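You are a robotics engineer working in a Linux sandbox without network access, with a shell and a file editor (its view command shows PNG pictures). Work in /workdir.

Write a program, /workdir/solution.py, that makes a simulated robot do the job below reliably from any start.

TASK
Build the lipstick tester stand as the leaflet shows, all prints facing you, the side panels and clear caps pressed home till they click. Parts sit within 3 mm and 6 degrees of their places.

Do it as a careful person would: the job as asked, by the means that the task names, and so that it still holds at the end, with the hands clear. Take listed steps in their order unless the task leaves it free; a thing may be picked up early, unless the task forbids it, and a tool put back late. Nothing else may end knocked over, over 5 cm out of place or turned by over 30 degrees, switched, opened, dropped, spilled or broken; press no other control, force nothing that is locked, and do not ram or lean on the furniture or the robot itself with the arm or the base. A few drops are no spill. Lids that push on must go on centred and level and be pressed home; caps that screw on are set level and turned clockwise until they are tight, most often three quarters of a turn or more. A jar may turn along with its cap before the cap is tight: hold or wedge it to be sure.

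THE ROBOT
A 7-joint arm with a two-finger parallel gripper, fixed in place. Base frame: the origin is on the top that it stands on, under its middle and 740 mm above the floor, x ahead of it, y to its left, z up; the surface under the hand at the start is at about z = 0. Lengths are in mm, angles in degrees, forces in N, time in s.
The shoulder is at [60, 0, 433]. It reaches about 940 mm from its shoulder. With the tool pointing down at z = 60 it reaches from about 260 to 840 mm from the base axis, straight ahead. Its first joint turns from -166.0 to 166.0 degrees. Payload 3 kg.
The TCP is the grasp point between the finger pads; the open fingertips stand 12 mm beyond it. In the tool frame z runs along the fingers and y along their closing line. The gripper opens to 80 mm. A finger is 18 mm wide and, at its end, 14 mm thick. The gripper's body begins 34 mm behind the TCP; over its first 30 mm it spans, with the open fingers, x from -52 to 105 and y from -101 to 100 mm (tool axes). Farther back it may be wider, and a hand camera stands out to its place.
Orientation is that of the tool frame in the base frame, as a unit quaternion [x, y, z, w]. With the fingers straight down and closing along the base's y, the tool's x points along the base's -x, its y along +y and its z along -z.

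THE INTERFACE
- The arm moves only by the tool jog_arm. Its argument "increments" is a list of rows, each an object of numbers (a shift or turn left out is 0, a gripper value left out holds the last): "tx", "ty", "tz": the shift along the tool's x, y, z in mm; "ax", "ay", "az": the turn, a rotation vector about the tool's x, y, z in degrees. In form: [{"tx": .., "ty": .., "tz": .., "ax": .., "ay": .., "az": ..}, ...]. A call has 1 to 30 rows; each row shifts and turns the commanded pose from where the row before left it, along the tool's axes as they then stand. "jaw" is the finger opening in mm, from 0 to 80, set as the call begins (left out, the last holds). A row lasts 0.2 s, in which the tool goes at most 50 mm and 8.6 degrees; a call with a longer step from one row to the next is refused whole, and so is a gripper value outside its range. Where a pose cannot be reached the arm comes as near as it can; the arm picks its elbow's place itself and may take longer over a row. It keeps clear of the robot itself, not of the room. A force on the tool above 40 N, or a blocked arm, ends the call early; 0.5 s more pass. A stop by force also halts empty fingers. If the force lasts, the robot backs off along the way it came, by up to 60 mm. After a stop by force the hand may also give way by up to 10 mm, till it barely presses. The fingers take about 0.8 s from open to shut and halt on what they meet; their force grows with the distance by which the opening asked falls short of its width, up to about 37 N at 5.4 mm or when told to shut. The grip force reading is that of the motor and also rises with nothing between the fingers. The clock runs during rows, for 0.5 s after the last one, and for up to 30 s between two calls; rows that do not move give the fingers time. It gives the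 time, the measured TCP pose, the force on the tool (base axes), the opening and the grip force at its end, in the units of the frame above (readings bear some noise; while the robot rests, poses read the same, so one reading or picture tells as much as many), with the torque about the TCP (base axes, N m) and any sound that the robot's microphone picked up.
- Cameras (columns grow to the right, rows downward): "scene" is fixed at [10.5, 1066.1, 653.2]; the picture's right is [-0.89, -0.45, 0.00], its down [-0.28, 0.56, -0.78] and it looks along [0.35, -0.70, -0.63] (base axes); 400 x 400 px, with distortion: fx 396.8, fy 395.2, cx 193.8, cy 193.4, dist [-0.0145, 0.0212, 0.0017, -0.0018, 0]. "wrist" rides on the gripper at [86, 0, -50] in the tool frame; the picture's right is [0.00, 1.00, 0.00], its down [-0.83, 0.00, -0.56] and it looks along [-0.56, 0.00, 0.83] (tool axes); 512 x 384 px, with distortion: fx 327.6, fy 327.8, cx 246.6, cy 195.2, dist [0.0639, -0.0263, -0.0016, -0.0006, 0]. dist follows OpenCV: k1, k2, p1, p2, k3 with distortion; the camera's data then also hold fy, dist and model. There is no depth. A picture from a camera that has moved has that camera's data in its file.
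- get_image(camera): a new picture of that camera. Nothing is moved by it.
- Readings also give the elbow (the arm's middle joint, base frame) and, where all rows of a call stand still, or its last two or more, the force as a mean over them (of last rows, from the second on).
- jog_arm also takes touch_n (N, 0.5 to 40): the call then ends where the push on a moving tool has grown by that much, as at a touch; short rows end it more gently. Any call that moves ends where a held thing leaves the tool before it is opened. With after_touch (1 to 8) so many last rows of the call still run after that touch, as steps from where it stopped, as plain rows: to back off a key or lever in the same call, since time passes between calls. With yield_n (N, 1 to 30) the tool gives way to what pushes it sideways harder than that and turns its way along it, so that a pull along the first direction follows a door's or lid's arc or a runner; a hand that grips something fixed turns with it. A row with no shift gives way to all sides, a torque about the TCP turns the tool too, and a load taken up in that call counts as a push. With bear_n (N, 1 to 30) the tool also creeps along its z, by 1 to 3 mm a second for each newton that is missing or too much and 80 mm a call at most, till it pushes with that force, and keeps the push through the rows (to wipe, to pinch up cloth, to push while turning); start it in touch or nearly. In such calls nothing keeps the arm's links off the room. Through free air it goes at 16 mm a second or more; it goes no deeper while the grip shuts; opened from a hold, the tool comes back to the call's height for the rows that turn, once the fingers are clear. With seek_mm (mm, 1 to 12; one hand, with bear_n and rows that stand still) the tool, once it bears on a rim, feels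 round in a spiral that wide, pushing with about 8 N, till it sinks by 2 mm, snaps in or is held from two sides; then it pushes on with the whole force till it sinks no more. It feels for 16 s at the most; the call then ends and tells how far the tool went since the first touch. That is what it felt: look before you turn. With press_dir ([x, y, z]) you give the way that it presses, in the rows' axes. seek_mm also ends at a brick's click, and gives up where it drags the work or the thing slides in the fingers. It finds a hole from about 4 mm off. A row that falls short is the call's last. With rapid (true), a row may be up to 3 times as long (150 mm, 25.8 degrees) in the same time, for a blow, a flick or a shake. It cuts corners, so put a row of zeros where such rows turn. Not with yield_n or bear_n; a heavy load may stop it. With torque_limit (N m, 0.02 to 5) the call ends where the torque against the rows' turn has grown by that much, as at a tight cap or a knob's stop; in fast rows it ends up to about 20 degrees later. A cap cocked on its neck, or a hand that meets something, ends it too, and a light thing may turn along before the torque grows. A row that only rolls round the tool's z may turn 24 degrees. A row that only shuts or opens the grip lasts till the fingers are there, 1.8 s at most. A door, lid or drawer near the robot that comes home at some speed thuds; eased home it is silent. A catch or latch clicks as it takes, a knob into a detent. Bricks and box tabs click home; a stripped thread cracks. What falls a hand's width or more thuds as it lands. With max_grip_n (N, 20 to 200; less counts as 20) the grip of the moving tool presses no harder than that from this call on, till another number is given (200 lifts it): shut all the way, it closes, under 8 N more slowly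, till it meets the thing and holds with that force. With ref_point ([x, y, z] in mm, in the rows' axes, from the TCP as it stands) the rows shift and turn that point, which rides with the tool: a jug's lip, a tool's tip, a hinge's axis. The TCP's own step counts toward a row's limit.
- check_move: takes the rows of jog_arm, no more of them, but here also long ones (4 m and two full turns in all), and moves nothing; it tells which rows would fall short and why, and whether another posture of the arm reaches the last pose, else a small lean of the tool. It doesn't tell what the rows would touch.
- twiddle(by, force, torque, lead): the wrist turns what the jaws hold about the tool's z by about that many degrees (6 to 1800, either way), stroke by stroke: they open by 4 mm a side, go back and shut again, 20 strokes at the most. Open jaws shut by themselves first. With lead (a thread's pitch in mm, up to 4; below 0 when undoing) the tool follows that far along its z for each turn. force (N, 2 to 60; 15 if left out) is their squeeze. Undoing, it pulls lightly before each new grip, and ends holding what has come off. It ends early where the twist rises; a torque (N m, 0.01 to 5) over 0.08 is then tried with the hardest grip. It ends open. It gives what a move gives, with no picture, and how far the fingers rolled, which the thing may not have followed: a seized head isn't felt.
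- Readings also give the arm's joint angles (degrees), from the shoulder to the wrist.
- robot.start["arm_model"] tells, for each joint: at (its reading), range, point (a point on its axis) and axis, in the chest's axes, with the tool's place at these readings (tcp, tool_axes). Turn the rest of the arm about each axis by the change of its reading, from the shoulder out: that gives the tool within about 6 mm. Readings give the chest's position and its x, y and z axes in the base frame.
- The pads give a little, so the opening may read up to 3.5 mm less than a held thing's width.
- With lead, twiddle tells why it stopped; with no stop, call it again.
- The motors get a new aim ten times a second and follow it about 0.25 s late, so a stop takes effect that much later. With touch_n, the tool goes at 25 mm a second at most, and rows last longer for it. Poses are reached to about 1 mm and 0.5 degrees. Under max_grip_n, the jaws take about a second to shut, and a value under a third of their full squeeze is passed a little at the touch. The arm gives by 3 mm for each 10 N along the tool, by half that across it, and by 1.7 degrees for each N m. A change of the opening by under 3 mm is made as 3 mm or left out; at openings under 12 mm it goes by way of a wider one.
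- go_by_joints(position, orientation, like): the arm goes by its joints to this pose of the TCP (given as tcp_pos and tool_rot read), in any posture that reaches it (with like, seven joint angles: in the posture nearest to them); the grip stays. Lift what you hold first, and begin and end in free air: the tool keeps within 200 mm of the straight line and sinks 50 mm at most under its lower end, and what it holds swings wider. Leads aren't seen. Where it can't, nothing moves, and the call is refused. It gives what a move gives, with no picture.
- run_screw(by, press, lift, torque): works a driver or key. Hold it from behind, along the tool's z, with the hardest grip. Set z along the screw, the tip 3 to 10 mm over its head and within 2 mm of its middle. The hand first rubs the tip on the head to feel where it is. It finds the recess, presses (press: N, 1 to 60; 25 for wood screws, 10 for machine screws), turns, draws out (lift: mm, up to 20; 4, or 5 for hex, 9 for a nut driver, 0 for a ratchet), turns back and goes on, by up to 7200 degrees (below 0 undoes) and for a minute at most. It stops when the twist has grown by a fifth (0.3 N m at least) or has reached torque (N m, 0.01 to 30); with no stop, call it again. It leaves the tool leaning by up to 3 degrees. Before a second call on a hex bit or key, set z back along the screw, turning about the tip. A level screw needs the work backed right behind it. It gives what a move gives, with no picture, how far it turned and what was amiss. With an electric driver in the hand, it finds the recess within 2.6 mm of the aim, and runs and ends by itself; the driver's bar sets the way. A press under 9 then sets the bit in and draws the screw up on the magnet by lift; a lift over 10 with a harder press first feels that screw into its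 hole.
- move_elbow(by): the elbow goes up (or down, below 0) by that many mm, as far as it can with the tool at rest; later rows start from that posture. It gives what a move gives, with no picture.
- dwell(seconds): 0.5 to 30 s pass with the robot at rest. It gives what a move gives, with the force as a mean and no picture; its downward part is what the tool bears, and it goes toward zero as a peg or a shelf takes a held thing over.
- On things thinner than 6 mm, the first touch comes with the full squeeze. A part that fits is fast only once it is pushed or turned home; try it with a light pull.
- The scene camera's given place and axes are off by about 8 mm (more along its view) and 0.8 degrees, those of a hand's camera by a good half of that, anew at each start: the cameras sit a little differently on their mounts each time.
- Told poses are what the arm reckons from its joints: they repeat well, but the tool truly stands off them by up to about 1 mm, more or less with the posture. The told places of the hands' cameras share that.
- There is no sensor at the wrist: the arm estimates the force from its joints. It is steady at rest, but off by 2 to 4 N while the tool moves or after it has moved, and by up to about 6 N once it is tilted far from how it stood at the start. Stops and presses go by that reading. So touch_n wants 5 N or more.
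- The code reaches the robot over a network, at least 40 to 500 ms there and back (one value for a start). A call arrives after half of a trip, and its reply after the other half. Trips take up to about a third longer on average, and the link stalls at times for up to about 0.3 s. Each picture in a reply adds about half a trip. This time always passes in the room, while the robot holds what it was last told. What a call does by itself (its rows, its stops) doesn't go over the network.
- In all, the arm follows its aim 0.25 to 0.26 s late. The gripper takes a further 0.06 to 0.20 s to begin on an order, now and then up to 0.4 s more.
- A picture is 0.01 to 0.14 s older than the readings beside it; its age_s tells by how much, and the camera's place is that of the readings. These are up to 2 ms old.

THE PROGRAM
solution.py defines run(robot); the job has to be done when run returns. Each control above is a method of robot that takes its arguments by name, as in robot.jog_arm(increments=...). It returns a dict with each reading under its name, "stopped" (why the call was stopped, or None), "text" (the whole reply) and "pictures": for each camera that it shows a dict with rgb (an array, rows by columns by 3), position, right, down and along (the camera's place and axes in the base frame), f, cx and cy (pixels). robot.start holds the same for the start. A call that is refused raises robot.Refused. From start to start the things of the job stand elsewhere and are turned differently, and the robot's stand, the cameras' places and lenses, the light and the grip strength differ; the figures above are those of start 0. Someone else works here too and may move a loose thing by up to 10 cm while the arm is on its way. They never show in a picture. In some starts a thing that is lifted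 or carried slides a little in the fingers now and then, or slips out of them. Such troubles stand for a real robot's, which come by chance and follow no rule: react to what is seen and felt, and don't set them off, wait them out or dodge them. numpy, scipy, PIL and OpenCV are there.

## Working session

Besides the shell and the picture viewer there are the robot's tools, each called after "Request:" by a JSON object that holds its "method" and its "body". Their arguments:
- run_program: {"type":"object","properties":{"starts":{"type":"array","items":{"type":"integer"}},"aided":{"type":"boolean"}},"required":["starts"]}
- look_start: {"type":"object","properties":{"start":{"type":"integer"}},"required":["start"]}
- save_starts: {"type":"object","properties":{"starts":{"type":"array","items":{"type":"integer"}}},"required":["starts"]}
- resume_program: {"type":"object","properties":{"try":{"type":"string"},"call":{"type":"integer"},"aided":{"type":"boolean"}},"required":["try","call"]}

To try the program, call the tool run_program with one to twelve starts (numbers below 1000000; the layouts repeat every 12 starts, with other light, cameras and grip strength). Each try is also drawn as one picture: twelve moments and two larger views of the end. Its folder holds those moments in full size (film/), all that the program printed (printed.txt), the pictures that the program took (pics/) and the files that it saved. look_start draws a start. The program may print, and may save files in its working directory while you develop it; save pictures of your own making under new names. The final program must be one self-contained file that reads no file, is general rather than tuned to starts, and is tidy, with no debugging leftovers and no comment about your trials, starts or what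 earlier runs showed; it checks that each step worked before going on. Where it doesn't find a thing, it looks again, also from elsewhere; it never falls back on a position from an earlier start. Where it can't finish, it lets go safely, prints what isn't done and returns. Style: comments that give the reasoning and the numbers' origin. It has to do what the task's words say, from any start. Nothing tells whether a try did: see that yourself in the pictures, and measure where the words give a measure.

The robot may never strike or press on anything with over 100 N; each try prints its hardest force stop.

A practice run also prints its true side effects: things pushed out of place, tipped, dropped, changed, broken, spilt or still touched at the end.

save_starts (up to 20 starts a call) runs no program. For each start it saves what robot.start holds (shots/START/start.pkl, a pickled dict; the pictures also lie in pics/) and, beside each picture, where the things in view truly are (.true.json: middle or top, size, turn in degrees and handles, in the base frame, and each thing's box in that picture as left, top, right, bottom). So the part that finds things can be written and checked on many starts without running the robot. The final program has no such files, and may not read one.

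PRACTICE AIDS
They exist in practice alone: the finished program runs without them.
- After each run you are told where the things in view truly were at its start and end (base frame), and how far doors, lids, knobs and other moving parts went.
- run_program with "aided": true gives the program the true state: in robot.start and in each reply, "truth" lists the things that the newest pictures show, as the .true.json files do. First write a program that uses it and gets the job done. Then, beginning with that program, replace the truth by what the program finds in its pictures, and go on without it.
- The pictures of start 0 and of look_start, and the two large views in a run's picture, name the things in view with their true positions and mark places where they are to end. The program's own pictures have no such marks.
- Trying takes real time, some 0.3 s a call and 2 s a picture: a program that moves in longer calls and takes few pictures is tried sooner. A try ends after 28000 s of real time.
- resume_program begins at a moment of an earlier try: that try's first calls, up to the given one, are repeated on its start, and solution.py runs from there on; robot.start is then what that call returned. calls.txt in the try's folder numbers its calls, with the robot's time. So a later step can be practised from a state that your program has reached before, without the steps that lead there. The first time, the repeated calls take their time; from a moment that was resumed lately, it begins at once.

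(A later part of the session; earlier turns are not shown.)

```bash
cd /workdir; cat src/f_job.py
```

```text
# ------------------------------------------------------------------- the job

# pose: in the plinth's frame; depth: from the rim to home; rise: where the way in begins.
Seat = namedtuple('Seat', 'kind pose depth rise')
# The leaflet's steps, with the places measured on the plinth, panels and bars.
# The white bar goes first, as the grey one would be in the hand's way.
HOLES = [shift(x - 28.5, y, z) for y, z in ((16.5, 74.5), (-39.5, 38.5)) for x in (-54, 0, 54)]
LIPSTICKS = [Seat(shade, hole, 13.5, 35) for shade, hole in zip(SHADES, HOLES)]
STEPS = [
    [Seat('panel', shift(x, -12, 8), 12, 35) for x in (-123.5, 66.5)],
    [Seat('white', shift(-28.5, -39.5, 34), 22, 45)],
    [Seat('grey', shift(-28.5, 16.5, 70), 22, 45)],
    LIPSTICKS[:3],
    LIPSTICKS[3:],
    [Seat('cap', raised(hole, 35.5), 21, 55) for hole in HOLES],
    [Seat('pot', shift(111.5, -26.5, 10), 10, 30)],
    [Seat('card', shift(-28.5, 60, 6), 14, 34)],
]
CLICKING = ('panel', 'cap')


class Job:
    def __init__(self, robot):
        self.arm = Arm(robot)
        self.scout = Scout(self.arm)
        self.planner = Planner(self.arm, self.scout)
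        self.origin = None  # where the held thing was taken from

    def loose(self, kind=None):
        return [t for t in self.arm.things if t.kind in KIT and t.kind != 'tray' and not t.seat
                and kind in (None, t.kind)]

    def fitted(self, seat):
        return next((t for t in self.arm.things if t.seat is seat), None)

    def pose_of(self, seat):
        return self.scout.plinth.pose @ seat.pose

    def hosts(self, seat):
        """The lipstick that a cap goes over, which is no obstacle to the fingers round the cap."""
        return [t for t in self.arm.things if seat.kind == 'cap' and t.seat and t.kind in SHADES
                and norm(t.seat.pose[:2, 3] - seat.pose[:2, 3]) < 1]

    # ---- single moves

    def pick(self, thing, way, views):
        """Go near, see that the thing is still there, and take it."""
        arm, before, middle, (_, grasp, stance) = self.arm, thing.pose, thing.middle(), way
        arm.jaws(stance.opening)
        arm.travel(stance.start, stance.q)
        view = self.scout.snap()
        if len(outline(thing, view, arm.bodies())[0]) > 30:
            if self.scout.refine(thing, [view]) < FOUND or norm(thing.middle() - middle) > 7:
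                thing.pose = before
                if not thing.steady:
                    raise Lost(thing)
            elif thing.askew or thing.kind in ('panel', 'card'):  # one view can't tell a lean, nor much along a thin part
                self.scout.refine(thing, views + [view])
        goal = thing.pose @ inv(before) @ stance.pose
        arm.line(goal @ shift(z=-45))
        arm.jog(goal, step=5, touch_n=9)
        if arm.is_at(goal, 2.5):
            arm.jaws(0, max_grip_n=20 if thing.kind == 'cap' else 200)  # a cap's wall is thin
        if not (arm.is_at(goal, 4) and max(grasp.width - 3.5, 1) < arm.width < grasp.width + grasp.slack + 1.5):
            arm.jaws(stance.opening)
            arm.line(goal @ shift(z=-55))
            raise Lost(thing)
        arm.held, arm.hold, arm.grip, self.origin = thing, hold_of(grasp), arm.width, goal @ inv(grasp.pose)
        arm.line(raised(goal, 20), step=15)

    def hover(self, target, rise, but=()):
        """Carry the load to above its target. Gives the stance."""
        arm = self.arm
        stance = self.planner.stances(arm.held, [target], [Grasp(inv(arm.hold), arm.grip, 0)], rise, but)[0][0]
        if stance.pose is None:
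            raise NoWay('there is no room to set it down')
        arm.travel(stance.start, stance.q)
        return stance

    def bear(self, force, **options):
        self.arm.jog(self.arm.aim, bear_n=force, press_dir=(-self.arm.pose[2, :3]).tolist(), **options)

    def press_till_click(self, forces=(23, 30)):
        """Caps click at 12 to 18 N and panels under 25 N; the force reading may be 4 N off."""
        for force in forces:
            if not self.arm.clicked:
                self.bear(force, still=8)

    def settle_card(self, goal):
        """Let go bolt upright, the card would topple, kick its foot across the slot and
        lean by 3 degrees. So rock it one way between loose fingers, which levers its foot
        to the other wall, and rest it against that wall. A new try takes the other wall."""
        arm = self.arm
        across = self.scout.plinth.pose[:3, 1] * (1 if arm.held.mishaps % 2 else -1)
        arm.jaws(6)
        arm.jog([shift(*step * across) @ raised(goal, (arm.pose - goal)[2, 3]) for step in (-7, 2.5)], step=1.5)

    def feel_in(self, goal, depth):
        """Lower the load till it touches, then ease it in: first by a push, which
        the chamfers guide, then by a spiral. Gives how high it stays, and if it is in.
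        A load that has slid in the fingers touches early and stays high, but sinks as far."""
        arm = self.arm
        arm.jog(raised(goal, -6), step=2.5, touch_n=5)
        gap = first = (arm.pose - goal)[2, 3]
        for options in (dict(still=8), dict(still=2, seek_mm=3)):
            if max(2.5, first - depth + 2.5) < gap < depth + 14 and depth:
                self.bear(12, **options)
                gap = (arm.pose - goal)[2, 3]
        return gap, -5 < gap < max(depth - 4.5, first - 0.6 * depth)

    def let_go(self, pose, opening, rise):
        arm = self.arm
        thing, arm.held = arm.held, None
        thing.pose, thing.views = pose, []
        arm.jaws(opening)
        arm.line(raised(arm.pose, rise), step=15)

    def set_down(self, rest):
        stance = self.hover(rest, 35)
        slotted = self.arm.held.kind in ('panel', 'card') and rest[2, 2] > 0.99  # back into the rack
        self.feel_in(stance.pose, (26 - rest[2, 3]) * slotted)
        self.arm.held.margin = 1.0
        self.let_go(rest, stance.opening, 35)

    def stand_is_there(self, view):
        """False if the picture shows the stand's place, but not its edges there."""
        found = []
        for thing in self.arm.things:
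            if thing is self.scout.plinth or (thing.seat and thing.kind != 'cap'):
                points, *edges = outline(thing, view, self.arm.bodies() + [self.arm.held])
                if len(points):
                    offsets, trust = find_edges(view, *edges, 4)
                    depths = norm(apply(thing.pose, points) - view.eye())
                    found += list(trust * (np.abs(offsets) * depths / view.focal[0] < 2))
        return len(found) < 60 or np.mean(found) > 0.15

    def fit_in(self, thing, seat, askew):
        """Note a part as being in its seat."""
        thing.seat, thing.pose, thing.home, thing.askew = seat, self.pose_of(seat), seat.kind not in CLICKING, askew

    def insert(self, seat):
        """Put the load into its seat, measuring the stand anew after a miss."""
        arm, thing = self.arm, self.arm.held
        for attempt in range(3):
            if attempt:
                self.scout.check_stand()
            stance = self.hover(self.pose_of(seat), seat.rise, self.hosts(seat))
            if attempt or self.stand_is_there(self.scout.snap()):
                arm.clicked = False
                gap, inside = self.feel_in(stance.pose, seat.depth)
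                if inside:
                    if seat.kind == 'panel':
                        self.press_till_click()
                    elif seat.kind == 'cap':  # from 20 N on it slides in the fingers
                        self.press_till_click((16, 20))
                    elif seat.kind == 'card':
                        self.settle_card(stance.pose)
                    self.fit_in(thing, seat, gap > 2.5)
                    self.let_go(thing.pose, stance.opening, seat.rise)
                    thing.home |= arm.clicked
                    return
                arm.line(stance.start, step=10)
        thing.sure = False
        if seat.kind == 'cap' and gap > seat.depth + 14:  # its lid has met the lipstick's tip
            over = inv(thing.pose) @ flipped(thing)
            arm.hold, self.origin = arm.hold @ over, self.origin @ over
        raise Trouble('it does not go in')

    def deliver(self, seat):
        """Insert the load. If it slips out right over its seat, it has most likely fallen in."""
        arm = self.arm
        try:
            self.insert(seat)
        except Lost as lost:
            over = (self.pose_of(seat) @ inv(arm.hold))[:2, 3]
            if max(norm(place[:2] - over) for place in lost.places) > 4:
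                raise
            self.fit_in(lost.thing, seat, True)
            arm.line(raised(arm.pose, 20), step=15)

    def press(self, thing):
        """Press a part home with the shut fingertips, till it clicks."""
        arm = self.arm
        top = apply(thing.pose, [0, 6, 62] if thing.kind == 'panel' else [0, 0, thing.height])
        tools = np.array([shift(*top + tip_depth(lean) * Z) @ hand_down(yaw, lean)
                          for lean in (0, 10, -10) for yaw in range(0, 360, 15)])
        q, cost = arm.kin.postures(raised(tools, 20))
        room = arm.hand_room(tools, 0, [thing, *self.hosts(thing.seat)])
        free = (room > 2) & (room_around(apply(raised(tools, 6), fingers(0)), [thing]) > 3)  # a panel has a post
        cost += np.where(free, -room / 10, np.inf) + 3 * (tools[:, 2, 2] > -0.999) + np.abs(q - arm.q).max(1) / 90
        k = np.argmin(cost)
        if not np.isfinite(cost[k]):
            raise Trouble('there is no room to press')
        arm.travel(raised(tools[k], 35))
        arm.jaws(0, max_grip_n=20)
        arm.clicked = False
        arm.jog(raised(tools[k], -3), step=2.5, touch_n=5)
        met = arm.reply['stopped'] and (arm.pose - tools[k])[2, 3] < thing.seat.depth
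        if met:
            self.press_till_click()
        gap = (arm.pose - tools[k])[2, 3]
        arm.line(raised(tools[k], 35))
        thing.home = arm.clicked
        if not (arm.clicked or met and gap < 3):
            raise Lost(thing)

    @staticmethod
    def sits(thing, target):
        """If a thing is within the task's 3 mm and 6 degrees of a pose."""
        miss = untwist(inv(target) @ thing.pose)
        return (norm(thing.middle() - apply(target, thing.height / 2 * Z)) < 3
                and (angle(thing.pose[:3, 2], Z) if thing.round else norm(miss[3:])) < 6)

    def verify(self, thing):
        """See that a part sits in its seat. A click is proof enough; if not
        even its height was felt, it takes two views to tell."""
        views = []
        for _ in range(3):
            views.append(self.scout.check_stand(thing, views))
            seen = Thing(thing.kind, thing.pose)
            seen.askew, seen.seat = thing.askew, thing.seat
            share = fit(seen, views, self.arm.bodies([thing]), *self.scout.leeway(seen))
            if (thing.home and thing.kind in CLICKING
                    or share > FOUND and self.sits(seen, thing.pose) and len(views) > thing.askew):
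                thing.askew = False
                return
        if share < 0.3:
            raise Lost(thing)
        thing.seat, thing.home, thing.pose, thing.askew = None, False, seen.pose, True
        raise Trouble(f'the {thing.kind} does not sit well')

    # ---- whole parts

    def move_aside(self, thing):
        """Move a part to a free place in front of the stand."""
        seat = next(s for step in STEPS for s in step if s.kind == thing.kind and not self.fitted(s))
        views = self.scout.inspect(thing)
        way, rest = self.planner.plan(thing, self.pose_of(seat), seat.rise, self.hosts(seat), -np.inf)
        self.pick(thing, way, views)
        self.set_down(rest)

    def is_barred(self, thing):
        """If the parts that are fitted before this one would keep the hand from it."""
        last = next(k for k, step in enumerate(STEPS) if any(seat.kind == thing.kind for seat in step))
        built, others = [Thing(s.kind, self.pose_of(s), 3) for step in STEPS[:last + 1] for s in step], self.loose()
        self.arm.things += built
        barred = self.planner.ease(thing, others)
        del self.arm.things[-len(built):]
        return barred > 12 and barred > self.planner.ease(thing, others) + 2

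    def clear_back(self):
        """Move forward, while there is room, the parts that the stand would bar the hand from."""
        for _ in range(3):
            for thing in self.loose():
                if thing.round and not thing.cleared and thing in self.arm.things:
                    thing.cleared = not self.is_barred(thing) or self.attempt(self.move_aside, thing)
                    if not thing.cleared and thing in self.arm.things:
                        self.make_room(thing)

    def make_room(self, thing):
        """Move a neighbour that keeps the hand from a part."""
        near = [t for t in self.loose() if t.round and t is not thing and thing.distance(t.middle()) < 140]
        near.sort(key=lambda t: (self.planner.ease(thing, [t]), thing.distance(t.middle())))
        return any(self.attempt(self.move_aside, other) for other in near[:3])

    def choose(self, seat):
        """The part for a seat: one that has fallen there, else the nearest of those
        that gave least trouble. Anything else that lies on the seat is moved first."""
        while not self.loose(seat.kind):
            self.scout.find_again(seat.kind, [])
        way_in = apply(self.pose_of(seat), Thing(seat.kind, shift()).skin(5))
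        there = [t for t in self.loose() if t.distance(np.vstack([way_in, way_in + seat.rise * Z])).min() < 2]
        thing = min(self.loose(seat.kind), key=lambda t: (t not in there, t.mishaps, norm(t.middle())))
        for other in there:
            if other is not thing:
                self.move_aside(other)
        return thing

    def mount(self, seat):
        """Bring one part to its seat, if need be by way of the table, and make it fast."""
        thing = self.fitted(seat)
        if not thing:
            thing = self.choose(seat)
            thing.mishaps += 1
            for limit in (9, 25, np.inf):
                views = self.scout.inspect(thing)
                target = self.pose_of(seat)
                if self.sits(thing, target):  # it was only lost from sight
                    self.fit_in(thing, seat, True)
                    break
                try:
                    way, rest = self.planner.plan(thing, target, seat.rise, self.hosts(seat), limit)
                except NoWay:
                    if thing.mishaps > 1:
                        self.make_room(thing)
                    raise
                self.pick(thing, way, views)
                if rest is target:
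                    self.deliver(seat)
                    break
                self.set_down(rest)
        if not thing.home:
            self.press(thing)
        if seat.kind != 'cap' or not thing.home:
            self.verify(thing)

    def recover(self, lost):
        """Find a lost thing at once, for till then it is an unknown obstacle."""
        old, arm = lost.thing, self.arm
        arm.jog(raised(arm.pose, 3))  # a drop may be told only now, and would end the next move
        new = self.scout.find_again(old.kind, lost.places)
        new.mishaps, new.steady = old.mishaps, norm(new.middle() - old.middle()) < 4

    def attempt(self, action, *arguments):
        """Do something; if it goes wrong, get the hand free and find what is lost. Gives if it worked."""
        arm = self.arm
        try:
            action(*arguments)
            return True
        except Lost as lost:
            print(f'Looking again: {lost}.')
            arm.things.remove(lost.thing)
            self.attempt(self.recover, lost)
        except (Trouble, arm.robot.Refused, ValueError) as trouble:  # the last from a fit with too little to go on
            print(f'Trying again: {trouble}.')
            if arm.held and action not in (self.set_down, self.give_up_load):
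                if not self.attempt(self.set_down, self.origin) and arm.held:
                    self.attempt(self.give_up_load)
        return False

    def give_up_load(self):
        """Lower the load on to whatever is under it, and open."""
        arm, thing = self.arm, self.arm.held
        arm.jog(raised(arm.pose, 15 - arm.pose[2, 3]), step=5, touch_n=6)
        self.let_go(arm.pose @ arm.hold, arm.grip + 12, 40)
        raise Lost(thing)

    def build(self):
        """Gives the seats that stay empty."""
        if not any(self.attempt(self.scout.survey) for _ in range(3)):
            return [seat for step in STEPS for seat in step]
        for step in STEPS:
            self.clear_back()
            todo = list(step)
            for _ in range(10):
                todo = [seat for seat in todo if not self.attempt(self.mount, seat)]
            if todo:
                break
        return [seat for step in STEPS for seat in step if not (self.fitted(seat) and self.fitted(seat).home)]


def run(robot):
    job = Job(robot)
    left = job.build()
    if left and job.scout.plinth:
        job.attempt(job.scout.check_stand)  # which takes the hand clear of everything
    print('Not done: ' + ', '.join(seat.kind for seat in left) if left else 'The stand is built.')
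```

```bash
cd /workdir; ls runs/037_start39 runs/037_start39/* | head -60; cat runs/037_start39/printed.txt | tail -20; tail -12 runs/037_start39/trace.txt
```

```text
runs/037_start39/calls.txt
runs/037_start39/film.png
runs/037_start39/log.pkl
runs/037_start39/printed.txt
runs/037_start39/refused.txt
runs/037_start39/solution.py
runs/037_start39/states.pkl
runs/037_start39/trace.txt

runs/037_start39:
calls.txt
film
film.png
log.pkl
pics
printed.txt
refused.txt
solution.py
states.pkl
trace.txt

runs/037_start39/film:
00_0s.png
01_42s.png
02_100s.png
03_147s.png
04_209s.png
05_295s.png
06_412s.png
07_567s.png
08_781s.png
09_914s.png
10_1073s.png
11_1255s.png

runs/037_start39/pics:
000_scene.json
000_scene.png
000_wrist.json
000_wrist.png
004_wrist.json
004_wrist.png
008_wrist.json
008_wrist.png
011_wrist.json
011_wrist.png
014_wrist.json
014_wrist.png
017_wrist.json
017_wrist.png
021_wrist.json
021_wrist.png
024_wrist.json
024_wrist.png
028_wrist.json
028_wrist.png
031_wrist.json
031_wrist.png
037_wrist.json
037_wrist.png
Trying again: the card does not sit well.
The stand is built.
calls 745 time 1254.9 cpu 202
plinth (349.7 -391.1 0.0 y-179.9)
 723  1220  198   refine card(397.0 -452.6 15.4 y-179.7 t5.5) [V719 V721 V723] -> 0.67 now card(397.1 -452.6 14.8 y-179.7 t5.5)
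 723  1220  198  plan card(397.1 -452.6 14.8 y-179.7 t5.5) (378.3 -451.1 6.0 y-179.9) 34 [] 9 -> [way(c0.0 grasp(28 0 182 lean0 c0.0) yaw0 tilt5  o15) (378.3 -451.1 6.0 y-179.9)]
 723  1220  198  > pick card(397.1 -452.6 14.8 y-179.7 t5.5) way(c0.0 grasp(28 0 182 lean0 c0.0) yaw0 tilt5  o15) [V719 V721 V723]
 728  1228  200   refine card(397.1 -452.6 14.8 y-179.7 t5.5) [V728] -> 0.33 now card(395.7 -451.3 13.2 y-179.8 t5.4)
 728  1228  200   refine card(395.7 -451.3 13.2 y-179.8 t5.4) [V719 V721 V723 V728] -> 0.61 now card(397.1 -452.3 14.3 y-179.7 t5.4)
 732  1234  200  > insert seat:card(-28,60)
 734  1235  200   stand_is_there V734 -> True
 736  1240  200   feel_in (350.3 -451.2 188.0 y-179.9 t180.0) 14 -> [0.40 True]
 740  1248  200  > verify card(378.3 -451.1 6.0 y-179.9)
 740  1248  200   > check_stand card(378.3 -451.1 6.0 y-179.9) []
 745  1255  202    refine plinth(349.7 -391.2 0.0 y-179.9) [V745] -> 0.72 now plinth(349.7 -391.1 0.0 y-179.9)
 745  1255  202    fit card(378.8 -451.5 6.0 y179.9) 0.67
```

```bash
cd /workdir; cat src/a_shapes.py src/b_arm.py
```

```text
"""Build the lipstick tester stand as its leaflet shows.

The hand camera is first calibrated on the plinth. Every part is then found by
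its colours, measured by fitting its outline, picked with a grasp that also
suits its place, felt into its seat, pressed home if it clicks, and checked.
A part that was moved or dropped is simply looked for again.

Units are mm, degrees and N. A pose is a 4 x 4 matrix in the base frame. Each
part's own frame has its origin under its middle, z up and its print facing -y.
"""
import heapq
from collections import namedtuple
from functools import cached_property

import cv2
import numpy as np
from scipy.ndimage import gaussian_filter1d
from scipy.optimize import linear_sum_assignment
from scipy.spatial.transform import Rotation


# ------------------------------------------------------------------ geometry

X, Y, Z = np.eye(3)


def shift(x=0.0, y=0.0, z=0.0):
    T = np.eye(4)
    T[:3, 3] = x, y, z
    return T


def turn(axis, degrees):
    return rigid(Rotation.from_euler(axis, degrees, degrees=True).as_matrix())


def rigid(R, p=(0, 0, 0)):
    T = shift(*p)
    T[:3, :3] = R
    return T


def twist(v):
    """The pose for a shift v[:3] and a rotation vector v[3:]."""
    return rigid(cv2.Rodrigues(np.radians(v[3:6]))[0], v[:3])


def twists(v):
    """The same for a stack of them."""
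    T = np.tile(np.eye(4), (len(v), 1, 1))
    T[:, :3, :3], T[:, :3, 3] = Rotation.from_rotvec(v[:, 3:], degrees=True).as_matrix(), v[:, :3]
    return T


def untwist(T):
    return np.r_[T[:3, 3], Rotation.from_matrix(T[:3, :3]).as_rotvec(degrees=True)]


def inv(T):
    return np.linalg.inv(T)


def apply(T, points):
    """Points moved by one pose, or by each of a stack of poses."""
    moved = np.asarray(points) @ np.swapaxes(T[..., :3, :3], -1, -2)
    return moved + (T[:3, 3] if T.ndim == 2 else T[:, None, :3, 3])


def norm(v):
    return np.sqrt(np.sum(np.square(v), axis=-1))


def unit(v):
    return v / np.maximum(norm(v), 1e-9)[..., None]


def heading(v):
    return np.degrees(np.arctan2(v[1], v[0]))


def angle(a, b):
    return np.degrees(np.arccos(np.clip(unit(a) @ unit(b), -1, 1)))


def raised(T, height):
    return shift(z=height) @ T


def hand_down(yaw, lean=0.0):
    """Tool axes, fingers down, the camera looking towards `yaw`. A positive
    lean swings the fingertips that way too, and so lowers the camera."""
    return turn('z', yaw) @ turn('y', 180 - lean)


# -------------------------------------------------------------------- shapes

def spread(half, step):
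    """A column of values across -1..1: the middles of pieces of 2 * half at most `step` long."""
    count = int(np.ceil(2 * half / step))
    return (2 * np.arange(count)[:, None] + 1) / count - 1


class Solid(namedtuple('Solid', 'round centre half colour')):
    """A box, or a cylinder along z."""

    def distance(self, points):
        d = np.abs(points - self.centre.astype(points.dtype))
        x, y, z = (d[..., i] for i in range(3))
        z = z - self.half[2]
        if self.round:
            x = y = np.hypot(x, y) - self.half[0]
            outside = np.hypot(np.maximum(x, 0), np.maximum(z, 0))
        else:
            x, y = x - self.half[0], y - self.half[1]
            outside = np.sqrt(sum(np.maximum(c, 0) ** 2 for c in (x, y, z)))
        return outside + np.minimum(np.maximum(np.maximum(x, y), z), 0)

    def skin(self, step):
        """Points about `step` apart on the surface, edges included."""
        x, y, z = (np.linspace(-1, 1, int(np.ceil(2 * h / step)) + 1) for h in self.half)
        if self.round:
            a = np.linspace(0, 2 * np.pi, max(8, int(6.3 * self.half[0] / step)), endpoint=False)
            grid = np.array([(np.cos(t), np.sin(t), h) for t in a for h in z] + [(0, 0, -1), (0, 0, 1)])
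        else:
            grid = np.stack(np.meshgrid(x, y, z), -1).reshape(-1, 3)
            grid = grid[np.abs(grid).max(1) == 1]
        return self.centre + grid * self.half

    def patches(self, step):
        """The surface cut into patches: their middles, and their normals scaled by their areas."""
        cuts = [spread(h, step) for h in self.half]
        if self.round:
            radius, a = self.half[0], np.pi * spread(np.pi * self.half[0], min(step, 0.8 * self.half[0]))
            ring = np.cos(a) * X + np.sin(a) * Y
            side = np.vstack([ring + z * Z for z in cuts[2]])
            faces = [(side, side * (X + Y), 4 * np.pi * radius * self.half[2])]
            faces += [(np.vstack([0.7 * ring[::2], 0 * Z]) + end * Z, end * Z, np.pi * radius ** 2) for end in (-1, 1)]
        else:
            faces = [(np.array([i * u + j * v + end * w for i in cuts[k - 2] for j in cuts[k - 1]]), end * w,
                      4 * (self.half @ u) * (self.half @ v))
                     for k, (u, v, w) in enumerate(((Y, Z, X), (Z, X, Y), (X, Y, Z))) for end in (-1, 1)]
        return (self.centre + np.vstack([p for p, _, _ in faces]) * self.half,
                np.vstack([np.broadcast_to(n, p.shape) * area / len(p) for p, n, area in faces]))

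    def edges(self, eye, step):
        """Points on the edges, and on a cylinder's flanks as seen from `eye`, with their tangents."""
        if self.round:
            a = np.pi * spread(np.pi * self.half[0], step)
            lines = [(np.cos(a) * X + np.sin(a) * Y + end * Z, np.cos(a) * Y - np.sin(a) * X) for end in (-1, 1)]
            eye = (eye - self.centre)[:2]
            wide = np.arccos(min(self.half[0] / norm(eye), 1))
            lines += [(np.cos(a) * X + np.sin(a) * Y + spread(self.half[2], step) * Z, Z)
                      for a in np.radians(heading(eye)) + [-wide, wide]]
        else:
            lines = [(spread(self.half @ u, step) * u + i * v + j * w, u)
                     for u, v, w in ((X, Y, Z), (Y, Z, X), (Z, X, Y)) for i in (-1, 1) for j in (-1, 1)]
        return (self.centre + np.vstack([p for p, _ in lines]) * self.half,
                np.vstack([np.broadcast_to(t, p.shape) for p, t in lines]))

    def span(self, eye, rays):
        """Where the lines eye + t * ray enter and leave; enter > leave for a miss."""
        eye = eye - self.centre
        safe = np.where(np.abs(rays) < 1e-9, 1e-9, rays)
        a, b = (-self.half - eye) / safe, (self.half - eye) / safe
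        enter, leave = np.minimum(a, b), np.maximum(a, b)
        if not self.round:
            return enter.max(-1), leave.min(-1)
        flat = np.sum(safe[..., :2] ** 2, -1)
        middle = -(safe[..., :2] @ eye[:2]) / flat
        square = middle ** 2 - (eye[:2] @ eye[:2] - self.half[0] ** 2) / flat
        reach = np.where(square > 0, np.sqrt(np.abs(square)), -1e9)
        return np.maximum(enter[..., 2], middle - reach), np.minimum(leave[..., 2], middle + reach)


def box(x, y, z, colour=''):
    """Each of x, y and z is a range, or a width about zero."""
    spans = np.array([s if np.ndim(s) else (-s / 2, s / 2) for s in (x, y, z)], float)
    return Solid(False, spans.mean(1), np.diff(spans)[:, 0] / 2, colour)


def rod(diameter, z, colour='', x=0.0, y=0.0):
    across = np.array([-diameter, diameter]) / 2
    return box(x + across, y + across, z, colour)._replace(round=True)


# The kit, measured on rectified close-ups from the calibrated hand camera.
SHADES = ('violet', 'cocoa', 'sand', 'ruby', 'coral', 'peony')
SHAPES = {
    'plinth': [box(286.6, 143.6, (0, 20), 'any')],
    'panel': [box(6, 100, (0, 26), 'maroon'), box(6, (0, 50), (0, 62), 'maroon'),
              box(6, (-36, -20), (0, 48), 'maroon'), box(6, (20, 36), (0, 84), 'maroon')],
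    'white': [box(216, 34, (0, 18))],
    'grey': [box(216, 34, (0, 18))],
    'cap': [rod(20.7, (0, 43.8), 'clear')],
    'pot': [rod(40, (0.3, 44), 'teal'), rod(41, (44, 54), 'white')],
    'card': [box(170, 3, (0, 200), 'white')],
    'tray': [box(197, 147, (0, 18))],
    'rack': [box(192, (-70, 132), (0, 26))],
    'leaflet': [box(423, (0, 4), (0, 303), 'white')],
    'easel': [box(423, (70, 230), (0, 130))],
    'mount': [box((-190, 146), (-131, 213), (60, 100)), rod(270, (0, 60))],
    'column': [rod(165, (100, 500))],
    'pole': [rod(80, (100, 1200))],
    # Keep-outs: the wall, the shop's goods beside the kit's patch, and all that is not yet surveyed.
    'wall': [box(3000, (0, 400), (0, 1200))],
    'goods': [box((0, 400), 900, (0, 140))],
    'sign': [box((0, 400), (0, 400), (0, 320))],
    'unseen': [box(4000, 4000, (-50, 0))],
}
KEEP_OUTS = ('easel', 'wall', 'goods', 'sign', 'unseen')
# Cocoa and sand are one hue, darker or lighter, and are told apart only side by side.
SHAPES.update({shade: [rod(20.6, (0, 36), hue), rod(15.9, (36, 56), 'gold'), rod(12, (56, 72), hue)]
               for shade, hue in zip(SHADES, ('violet', 'brown', 'brown', 'ruby', 'coral', 'peony'))})
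# Prints and holes, as skins that only the camera cares about. The sides of the
# plinth and the bars mirror the table, so that their tops alone show their colour.
MARKS = {
    'plinth': [box(286.6, 143.6, (19.9, 20.01), 'black')],
    'card': [box(170, (-1.6, -1.5), (0, 145), 'pink'), box(170, (-1.6, -1.5), (145, 200))],
    'tray': [rod(22.5, (18, 18.1), 'hole', 51.5 * (i - 1.5), 51.5 * (j - 1)) for i in range(4) for j in range(3)],
}
MARKS.update({bar: [box(216, 34, (18, 18.1), bar)] + [rod(22.4, (18.1, 18.2), 'hole', x) for x in (-54, 0, 54)]
              for bar in ('white', 'grey')})
MARKS.update({shade: [rod(12.2, (65, 76), 'any')] for shade in SHADES})  # the tip is cut aslant


class Thing:
    def __init__(self, kind, pose, margin=0.0):
        self.take_for(kind)
        self.pose = pose
        self.margin = margin  # how much more room it needs, being less well known
        self.seat = None  # its place on the stand, once it is there
        self.home = False  # if it has clicked there, where it has to
        self.sure = False  # if it is known which way round it is
        self.askew = False  # if it leans on something
        self.steady = False  # if it has been missed, but turned out not to have moved
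        self.cleared = False  # if it is known to be out of the stand's shadow
        self.views = []  # the pictures that it was found in, while it has not been moved
        self.suits = None  # for a lipstick, how well each shade suits it
        self.mishaps = 0

    def take_for(self, kind):
        self.kind, self.solids = kind, SHAPES[kind]
        self.looks = self.solids + MARKS.get(kind, [])
        self.coloured = [s for s in self.looks if s.colour not in ('', 'any')]
        self.round = self.solids[0].round
        self.height = max(s.centre[2] + s.half[2] for s in self.solids)

    def skin(self, step=10):
        return np.vstack([s.skin(step) for s in self.solids])

    def middle(self):
        return apply(self.pose, [0, 0, self.height / 2])

    def upright(self):
        return self.pose[2, 2] > 0.9

    def hit(self, eye, rays):
        """For each ray, how far it goes to the thing, and the solid that it meets."""
        back = inv(self.pose)
        spans = np.array([s.span(apply(back, eye), rays @ back[:3, :3].T) for s in self.looks])
        depth = np.where((spans[:, 0] < spans[:, 1]) & (spans[:, 0] > 0), spans[:, 0], np.inf)
        return depth.min(0), depth.argmin(0)

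    def distance(self, points):
        local = apply(inv(self.pose).astype(points.dtype), points)
        return np.min([s.distance(local) for s in self.solids], axis=0) - self.margin


# The hand in the tool frame, from the given figures and pictures of its sides:
# palm, body, the block opposite the camera, the camera and its stalk.
HAND = np.vstack([
    box(38, 196, (-40, -34)).skin(9), box(46, 206, (-60, -44)).skin(14),
    box(60, 206, (-115, -75)).skin(25), box((-54, -30), 34, (-82, -45)).skin(9),
    apply(shift(94, 0, -66) @ turn('y', -34), box(26, 30, 26).skin(9)),
    apply(shift(55, 0, -85) @ turn('y', -25), box(60, 10, 10).skin(10)),
    box(88, (-92, 60), (-165, -115)).skin(28)])
FINGER = np.vstack([box(18, (0, 14), (-8, 12)).skin(5), box(20, (6, 22), (-18, -14)).skin(7),
                    box(21, (12, 27), (-34, -23)).skin(7)])


def fingers(opening):
    one = FINGER + [0, opening / 2, 0]
    return np.vstack([one, one * [1, -1, 1]])


def room_around(points, things, enough=30.0):
    """For each of a stack of point sets, its least distance to the things."""
    points = points.astype(np.float32)
    room = np.full(len(points), enough)
    for thing in things:
        corners = apply(thing.pose, thing.skin(1e3))
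        pad = enough + thing.margin + 0.1 * thing.solids[0].half[0] * thing.round
        low, high = corners.min(0) - pad, corners.max(0) + pad
        near = points[..., 2] < high[2]
        for i in range(2):
            near &= (points[..., i] > low[i]) & (points[..., i] < high[i])
        if near.any():
            np.minimum.at(room, np.nonzero(near)[0], thing.distance(points[near]))
    return room


# ---------------------------------------------------------------- kinematics

class Kinematics:
    """The arm as robot.start describes it. Joint angles are in degrees, and
    every method takes a stack of them, to weigh many candidates at once."""

    def __init__(self, start):
        model = start['arm_model']
        chest = shift(*start['chest position'])
        self.at = np.array(model['at'])
        self.low, self.high = np.array(model['range']).T
        self.points = apply(chest, model['point'])
        self.axes = unit(np.array(model['axis']))
        tool_axes = Rotation.from_matrix(np.array(model['tool_axes']).T).as_matrix()
        self.tool = chest @ rigid(tool_axes, model['tcp'])
        self.shoulder = self.points[0]

    def forward(self, q):
        """The tool's poses, and a point and the direction of each joint's axis."""
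        R, t = np.tile(np.eye(3), (len(q), 1, 1)), np.zeros((len(q), 3))
        points, axes = [], []
        for point, axis, change in zip(self.points, self.axes, np.radians(q - self.at).T):
            points.append(R @ point + t)
            axes.append(R @ axis)
            K, change = np.cross(np.eye(3), axis), change[:, None, None]
            R = R @ (np.eye(3) + np.sin(change) * K + (1 - np.cos(change)) * (K @ K))
            t = points[-1] - R @ point
        T = np.tile(np.eye(4), (len(q), 1, 1))
        T[:, :3, :3], T[:, :3, 3] = R, t
        return T @ self.tool, np.stack(points, 1), np.stack(axes, 1)

    def solve(self, goals, q, rounds=14, settle=False):
        """Damped least squares from the postures q. To `settle` is to use the spare
        freedom to keep the elbow up and the joints off their limits. Gives q and if it fits."""
        q = np.array(np.broadcast_to(q, (len(goals), 7)))
        for k in range(rounds + 1):
            T, points, axes = self.forward(q)
            spin = Rotation.from_matrix(goals[:, :3, :3] @ T[:, :3, :3].transpose(0, 2, 1))
            miss = np.hstack([(goals - T)[:, :3, 3] / 300, spin.as_rotvec()])
            if k == rounds:
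                return q, norm(miss) < 0.002
            J = np.concatenate([np.cross(axes, T[:, None, :3, 3] - points) / 300, axes], 2)
            pull = np.maximum(self.low + 15 - q, 0) - np.maximum(q - self.high + 15, 0)
            weight = (pull != 0) * 1.0
            pull[:, 2], weight[:, 2] = -q[:, 2], 0.1
            weight *= 0.03 * 0.7 ** k if settle and k < rounds - 5 else 0
            damping = 1e-5 + 0.1 * np.sum(miss ** 2, 1)
            normal = J @ J.transpose(0, 2, 1) + (weight + damping[:, None])[:, None] * np.eye(7)
            want = J @ miss[..., None] + (weight * np.radians(pull))[..., None]
            step = np.degrees(np.linalg.solve(normal, want)[..., 0])
            step *= np.minimum(1, 30 / (np.abs(step).max(1) + 1e-9))[:, None]
            q = np.clip(q + step, self.low + 0.5, self.high - 0.5)

    def within(self, goals):
        """A quick test of reach: up to the wrist, 207 mm behind the TCP, the links add up to 808 mm."""
        return norm(goals[:, :3, 3] - 207 * goals[:, :3, 2] - self.shoulder) < 808

    def postures(self, goals):
        """The easiest posture for each goal and its strain, infinite if there
        is none. Wrist bent either way and straight are tried in turn."""
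        best, strain = np.zeros((len(goals), 7)), np.full(len(goals), np.inf)
        wrists = goals[:, :3, 3] - 207 * goals[:, :3, 2] - self.shoulder
        for swing, bend in ((0, 0), (-25, 70), (25, -70), (0, 140), (0, -140)):
            todo = np.nonzero((strain > 3) & self.within(goals))[0]
            if not len(todo):
                break
            q = np.tile([0.0, 25, swing, 115, bend, 40, 0], (len(todo), 1))
            q[:, 0] = heading(wrists[todo].T) - swing
            rest = inv(self.forward(q)[0]) @ goals[todo]
            roll = np.degrees(np.arctan2(rest[:, 1, 0] - rest[:, 0, 1], rest[:, 0, 0] + rest[:, 1, 1]))
            lowest = (self.low[6] + self.high[6]) / 2 - 180
            q[:, 6] = (roll - lowest) % 360 + lowest
            q, fits = self.solve(goals[todo], q, 30, settle=True)
            new = np.where(fits, self.strain(q), np.inf)
            better = new < strain[todo]
            best[todo[better]], strain[todo[better]] = q[better], new[better]
        return best, strain

    def strain(self, q):
        """Grows near a joint's limit, with a swung elbow and with a straight one."""
        spare = np.minimum(q - self.low, self.high - q)
        spare[:, 3] = np.minimum(spare[:, 3], 0.6 * np.abs(q[:, 3] - 27))
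        return np.sum(np.maximum(1 - spare / 15, 0) ** 2, 1) * 8 + np.abs(q[:, 2]) / 25 + (q[:, 4] / 100) ** 2


# -------------------------------------------------------------------- motion

class Trouble(Exception):
    """A step did not work out; the caller looks again and tries anew."""


class NoWay(Trouble):
    """There is no room for a move, which therefore was not begun."""


class Lost(Trouble):
    """A thing is not where it should be; `places` are where to look for it."""

    def __init__(self, thing, places=None):
        super().__init__(f'the {thing.kind} is not where it should be')
        self.thing, self.places = thing, [thing.middle()] if places is None else places


class Arm:
    """Moves the tool, keeping clear of `things`."""

    def __init__(self, robot):
        self.robot = robot
        self.kin = Kinematics(robot.start)
        self.things = [Thing('mount', shift(), 4), Thing('pole', shift(-150, 180)),
                       Thing('column', shift(*self.kin.shoulder[:2]), 10)]
        self.held = self.hold = None  # the thing in the fingers, and its pose in the tool frame
        self.grip = 0.0  # the opening with which it was taken
        self.random = np.random.default_rng(0)
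        self.clicked = False  # set by a click, cleared by whoever listens for one
        self.reply = robot.start
        self.take(robot.start)
        self.aim = self.pose

    def take(self, reply):
        """Note a reply's readings, and raise the alarm if the fingers have shut on nothing."""
        self.reply, before = reply, np.array(self.reply['tcp_pos'])
        self.pose = rigid(Rotation.from_quat(reply['tool_rot']).as_matrix(), reply['tcp_pos'])
        self.q = np.array(reply['joint angles'])
        self.width = reply['width']
        self.clicked |= any(sound in str(reply.get('heard')) for sound in ('snap', 'click'))
        if self.held and (self.width < 0.4 * self.grip or 'left the tool' in str(reply['stopped'])):
            thing, self.held, self.aim = self.held, None, self.pose
            raise Lost(thing, [(before + self.pose[:3, 3]) / 2, before])
        return reply

    def obstacles(self, but=()):
        return [t for t in self.things if t is not self.held and t not in but]

    def bodies(self, but=()):
        """The obstacles that are really there, and so can hide something."""
        return [t for t in self.obstacles(but) if t.kind not in KEEP_OUTS]

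    def hand_room(self, poses, opening, but=(), enough=30.0):
        """Room around the hand. The fingertips may come right down to the table."""
        body, tips = apply(poses, HAND), apply(poses, fingers(opening))
        room = room_around(np.hstack([body, tips]), self.obstacles(but), enough)
        room = np.minimum(room, 2 * body[..., 2].min(1))
        return np.where(tips[..., 2].min(1) < 0, -1, room)

    def link_room(self, q):
        """Room around the forearm and wrist, as balls 62 mm in radius (they
        bulge by 75 mm along the sixth axis), and between hand and upper arm."""
        T, joints, axes = self.kin.forward(q)
        elbow, wrist, flange = joints[:, 3], joints[:, 5], joints[:, 6]
        balls = [elbow + (wrist - elbow) * s for s in np.linspace(0, 1, 7)]
        balls += [wrist + 75 * axes[:, 5], wrist + 65 * axes[:, 5] + (elbow - wrist) / 4]
        balls = np.stack(balls + [flange - back * T[:, :3, 2] for back in (60, 107, 135)], 1)
        outer = [t for t in self.obstacles() if t.kind != 'column']
        room = np.minimum(room_around(balls, outer, 100.0), balls[..., 2].min(1)) - 62
        upper = np.stack([joints[:, 1] + (elbow - joints[:, 1]) * s for s in (0.2, 0.5, 0.8)], 1)
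        gaps = norm(apply(T, HAND[::12])[:, :, None] - upper[:, None])
        return np.minimum(room, gaps.min((1, 2)) - 85)

    def path_room(self, q):
        """Room at each posture of a free move, for the load too."""
        poses = self.kin.forward(q)[0]
        points = [HAND[::2], fingers(self.width)[::2]]
        if self.held:
            points.append(apply(self.hold, self.held.skin(12)))
        points = apply(poses, np.vstack(points))
        room = np.minimum(room_around(points, self.obstacles()), points[..., 2].min(1))
        return np.minimum(room, self.link_room(q))

    def jog(self, goals, step=30.0, still=0, **options):
        """Go through the poses in straight lines, then stand for `still` rows."""
        rows, here = [], self.aim
        for goal in np.reshape(goals, (-1, 4, 4)):
            way = untwist(inv(here) @ goal)
            count = int(np.ceil(max(norm(way[:3]) / step, norm(way[3:]) / 7, 1e-6)))
            stops = [twist(way * k / count) for k in range(count + 1)]
            rows += [untwist(inv(a) @ b) for a, b in zip(stops, stops[1:])]
            here = goal
        rows += [np.zeros(6)] * still
        rows = [dict(zip(('tx', 'ty', 'tz', 'ax', 'ay', 'az'), map(float, row))) for row in rows]
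        for first in range(0, len(rows), 30):
            if self.take(self.robot.jog_arm(increments=rows[first:first + 30], **options))['stopped']:
                break
        feeling = self.reply['stopped'] or 'bear_n' in options or 'yield_n' in options
        self.aim = self.pose if feeling or not self.is_at(here, 2.5) else here
        return self.reply

    def is_at(self, goal, within):
        miss = untwist(inv(self.pose) @ goal)
        return norm(miss[:3]) < within and norm(miss[3:]) < within

    def line(self, goal, step=30.0, **options):
        """Go straight to a pose. After a press the robot's own aim lies deeper
        than the tool, by an untold amount, which a second try makes up."""
        for _ in range(2):
            if self.jog(goal, step, **options)['stopped']:
                break
            if self.is_at(goal, 2.5):
                return
        raise Trouble(f"a move fell short ({self.reply['stopped']})")

    def jaws(self, opening, still=1, **options):
        return self.jog(self.aim, still=still, jaw=float(opening), **options)

    def swing(self, q, longest=50.0):
        """Go to the posture q by the joints. Over a long leg the robot may
        choose a way of its own, so no joint turns by more than `longest`."""
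        for stop in np.linspace(self.q, q, int(np.abs(q - self.q).max() / longest) + 2)[1:]:
            goal = self.kin.forward(stop[None])[0][0]
            try:
                self.take(self.robot.go_by_joints(
                    position=goal[:3, 3].tolist(), like=stop.tolist(),
                    orientation=Rotation.from_matrix(goal[:3, :3]).as_quat().tolist()))
            except self.robot.Refused as refusal:
                if longest < 10:
                    raise Trouble(f'a move was refused ({refusal})') from None
                self.swing(stop, longest / 2)
            self.aim = self.pose
            if self.reply['stopped'] or not self.is_at(goal, 6):
                raise Trouble(f"a move fell short ({self.reply['stopped']})")

    def column(self, pose, q):
        """Heights straight above a pose that the arm can rise to, with their postures."""
        heights = np.array([0, 20, 45, 75, 110, 150, 200, 260.0])
        above, fits = self.kin.solve(np.array([raised(pose, h) for h in heights]), q)
        above[0], fits[0] = q, True
        room = self.path_room(above)
        fits[1:] &= (room[1:] >= min(room[0], 10) - 3) & (np.abs(np.diff(above, axis=0)).max(1) < 35)
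        good = np.logical_and.accumulate(fits)
        good &= room >= min(room[good].max(), 10)
        return heights[good], above[good]

    def is_free(self, a, b, room_a, room_b, wanted):
        """If the joints can go straight from a to b, with the wanted room except
        near tighter ends, and within what go_by_joints allows the tool."""
        q = np.linspace(a, b, int(np.abs(b - a).max() / 2.5) + 5)
        tcp = self.kin.forward(q)[0][:, :3, 3]
        if (tcp[:, 2].min() < min(tcp[0, 2], tcp[-1, 2]) - 35
                or norm(tcp - np.linspace(tcp[0], tcp[-1], len(q))).max() > 150):
            return False
        need = np.minimum(wanted, np.minimum(room_a - 2 + 0.2 * norm(tcp - tcp[0]),
                                             room_b - 2 + 0.2 * norm(tcp - tcp[-1])))
        return all((self.path_room(q[k::4]) >= need[k::4]).all() for k in (2, 0, 1, 3))

    def detours(self, q, other):
        """Random postures: some a little above q, some on the way from
        it to a high posture in which the tool is over all on the table."""
        pose = self.kin.forward(q[None])[0][0]
        steps = self.random.normal([0, 0, 50, 0, 0, 0], [70, 70, 50, 8, 8, 8], (30, 6))
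        steps[:8, 2:] = 5, 0, 0, 0  # level ones lead out from under something
        close, fits = self.kin.solve(np.array([shift(*s[:3]) @ pose @ twist(s * [0, 0, 0, 1, 1, 1])
                                               for s in steps]), q)
        between = q + (other - q) * self.random.uniform(-0.1, 0.5, (15, 1))
        high = np.array([[b[0] + b[2], -10, 0, 130, 0, 60, b[6] + b[4]] for b in between])
        far = between + (high - between) * self.random.uniform(0.2, 1, (15, 1))
        return np.clip(np.vstack([close[fits], far]), self.kin.low + 3, self.kin.high - 3)

    def route(self, goal, q_goal, rooms=(20, 20, 12, 12, 8, 8)):
        """A free way: straight up, across by the joints, and straight down.
        Low ways come first, so that a load has least far to fall. It is the
        shortest path through a few postures, each leg tested only when needed.
        If there is none, other postures are tried, and with less room."""
        lifts, first = self.column(self.pose, self.q)
        drops, last = self.column(goal, q_goal)
        vias = np.vstack([self.detours(first[min(3, len(first) - 1)], q_goal),
                          self.detours(last[min(3, len(last) - 1)], self.q)])
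        nodes = np.vstack([first, last, vias[self.path_room(vias) > rooms[0] + 0.5]])
        room, z = self.path_room(nodes), self.kin.forward(nodes)[0][:, 2, 3]
        queue, done = [(lift, i, (i,)) for i, lift in enumerate(lifts)], set()
        for _ in range(6000):
            if not queue:
                break
            cost, i, path = heapq.heappop(queue)
            if i < 0:
                return lifts[path[0]], nodes[list(path)]
            j = path[max(len(path) - 2, 0)]
            if i in done or (j != i and not self.is_free(nodes[j], nodes[i], room[j], room[i], rooms[0])):
                continue
            done.add(i)
            if 0 <= i - len(first) < len(last):
                heapq.heappush(queue, (cost + drops[i - len(first)], -1, path))
            for k in set(range(len(first), len(nodes))) - done:
                leg = 150 + np.abs(nodes[k] - nodes[i]).max() + 0.3 * (z[i] + z[k])
                heapq.heappush(queue, (cost + leg, k, path + (k,)))
        if len(rooms) == 1:
            raise NoWay('there is no free way')
        return self.route(goal, q_goal, rooms[1:])

    def travel(self, goal, q_goal=None):
        """Go to a pose in free air."""
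        if q_goal is None:
            q, strain = self.kin.postures(goal[None])
            if not np.isfinite(strain[0]):
                raise NoWay('a pose is out of reach')
            q_goal = q[0]
        if self.path_room(q_goal[None])[0] < -2:
            raise NoWay('something is in the way')
        near = np.abs(q_goal - self.q).max() < 25
        if near:
            room = self.path_room(np.linspace(self.q, q_goal, 8))
            near = room.min() > min(room[0], room[-1], 14) - 1
        if not near:
            for _ in range(3):  # on the way up the robot picks its own posture
                lift, stops = self.route(goal, q_goal)
                if lift:
                    self.line(raised(self.pose, lift))
                if np.abs(stops[0] - self.q).max() < 12:
                    break
            for q in stops[1:]:
                self.swing(q)
        self.line(goal)
```

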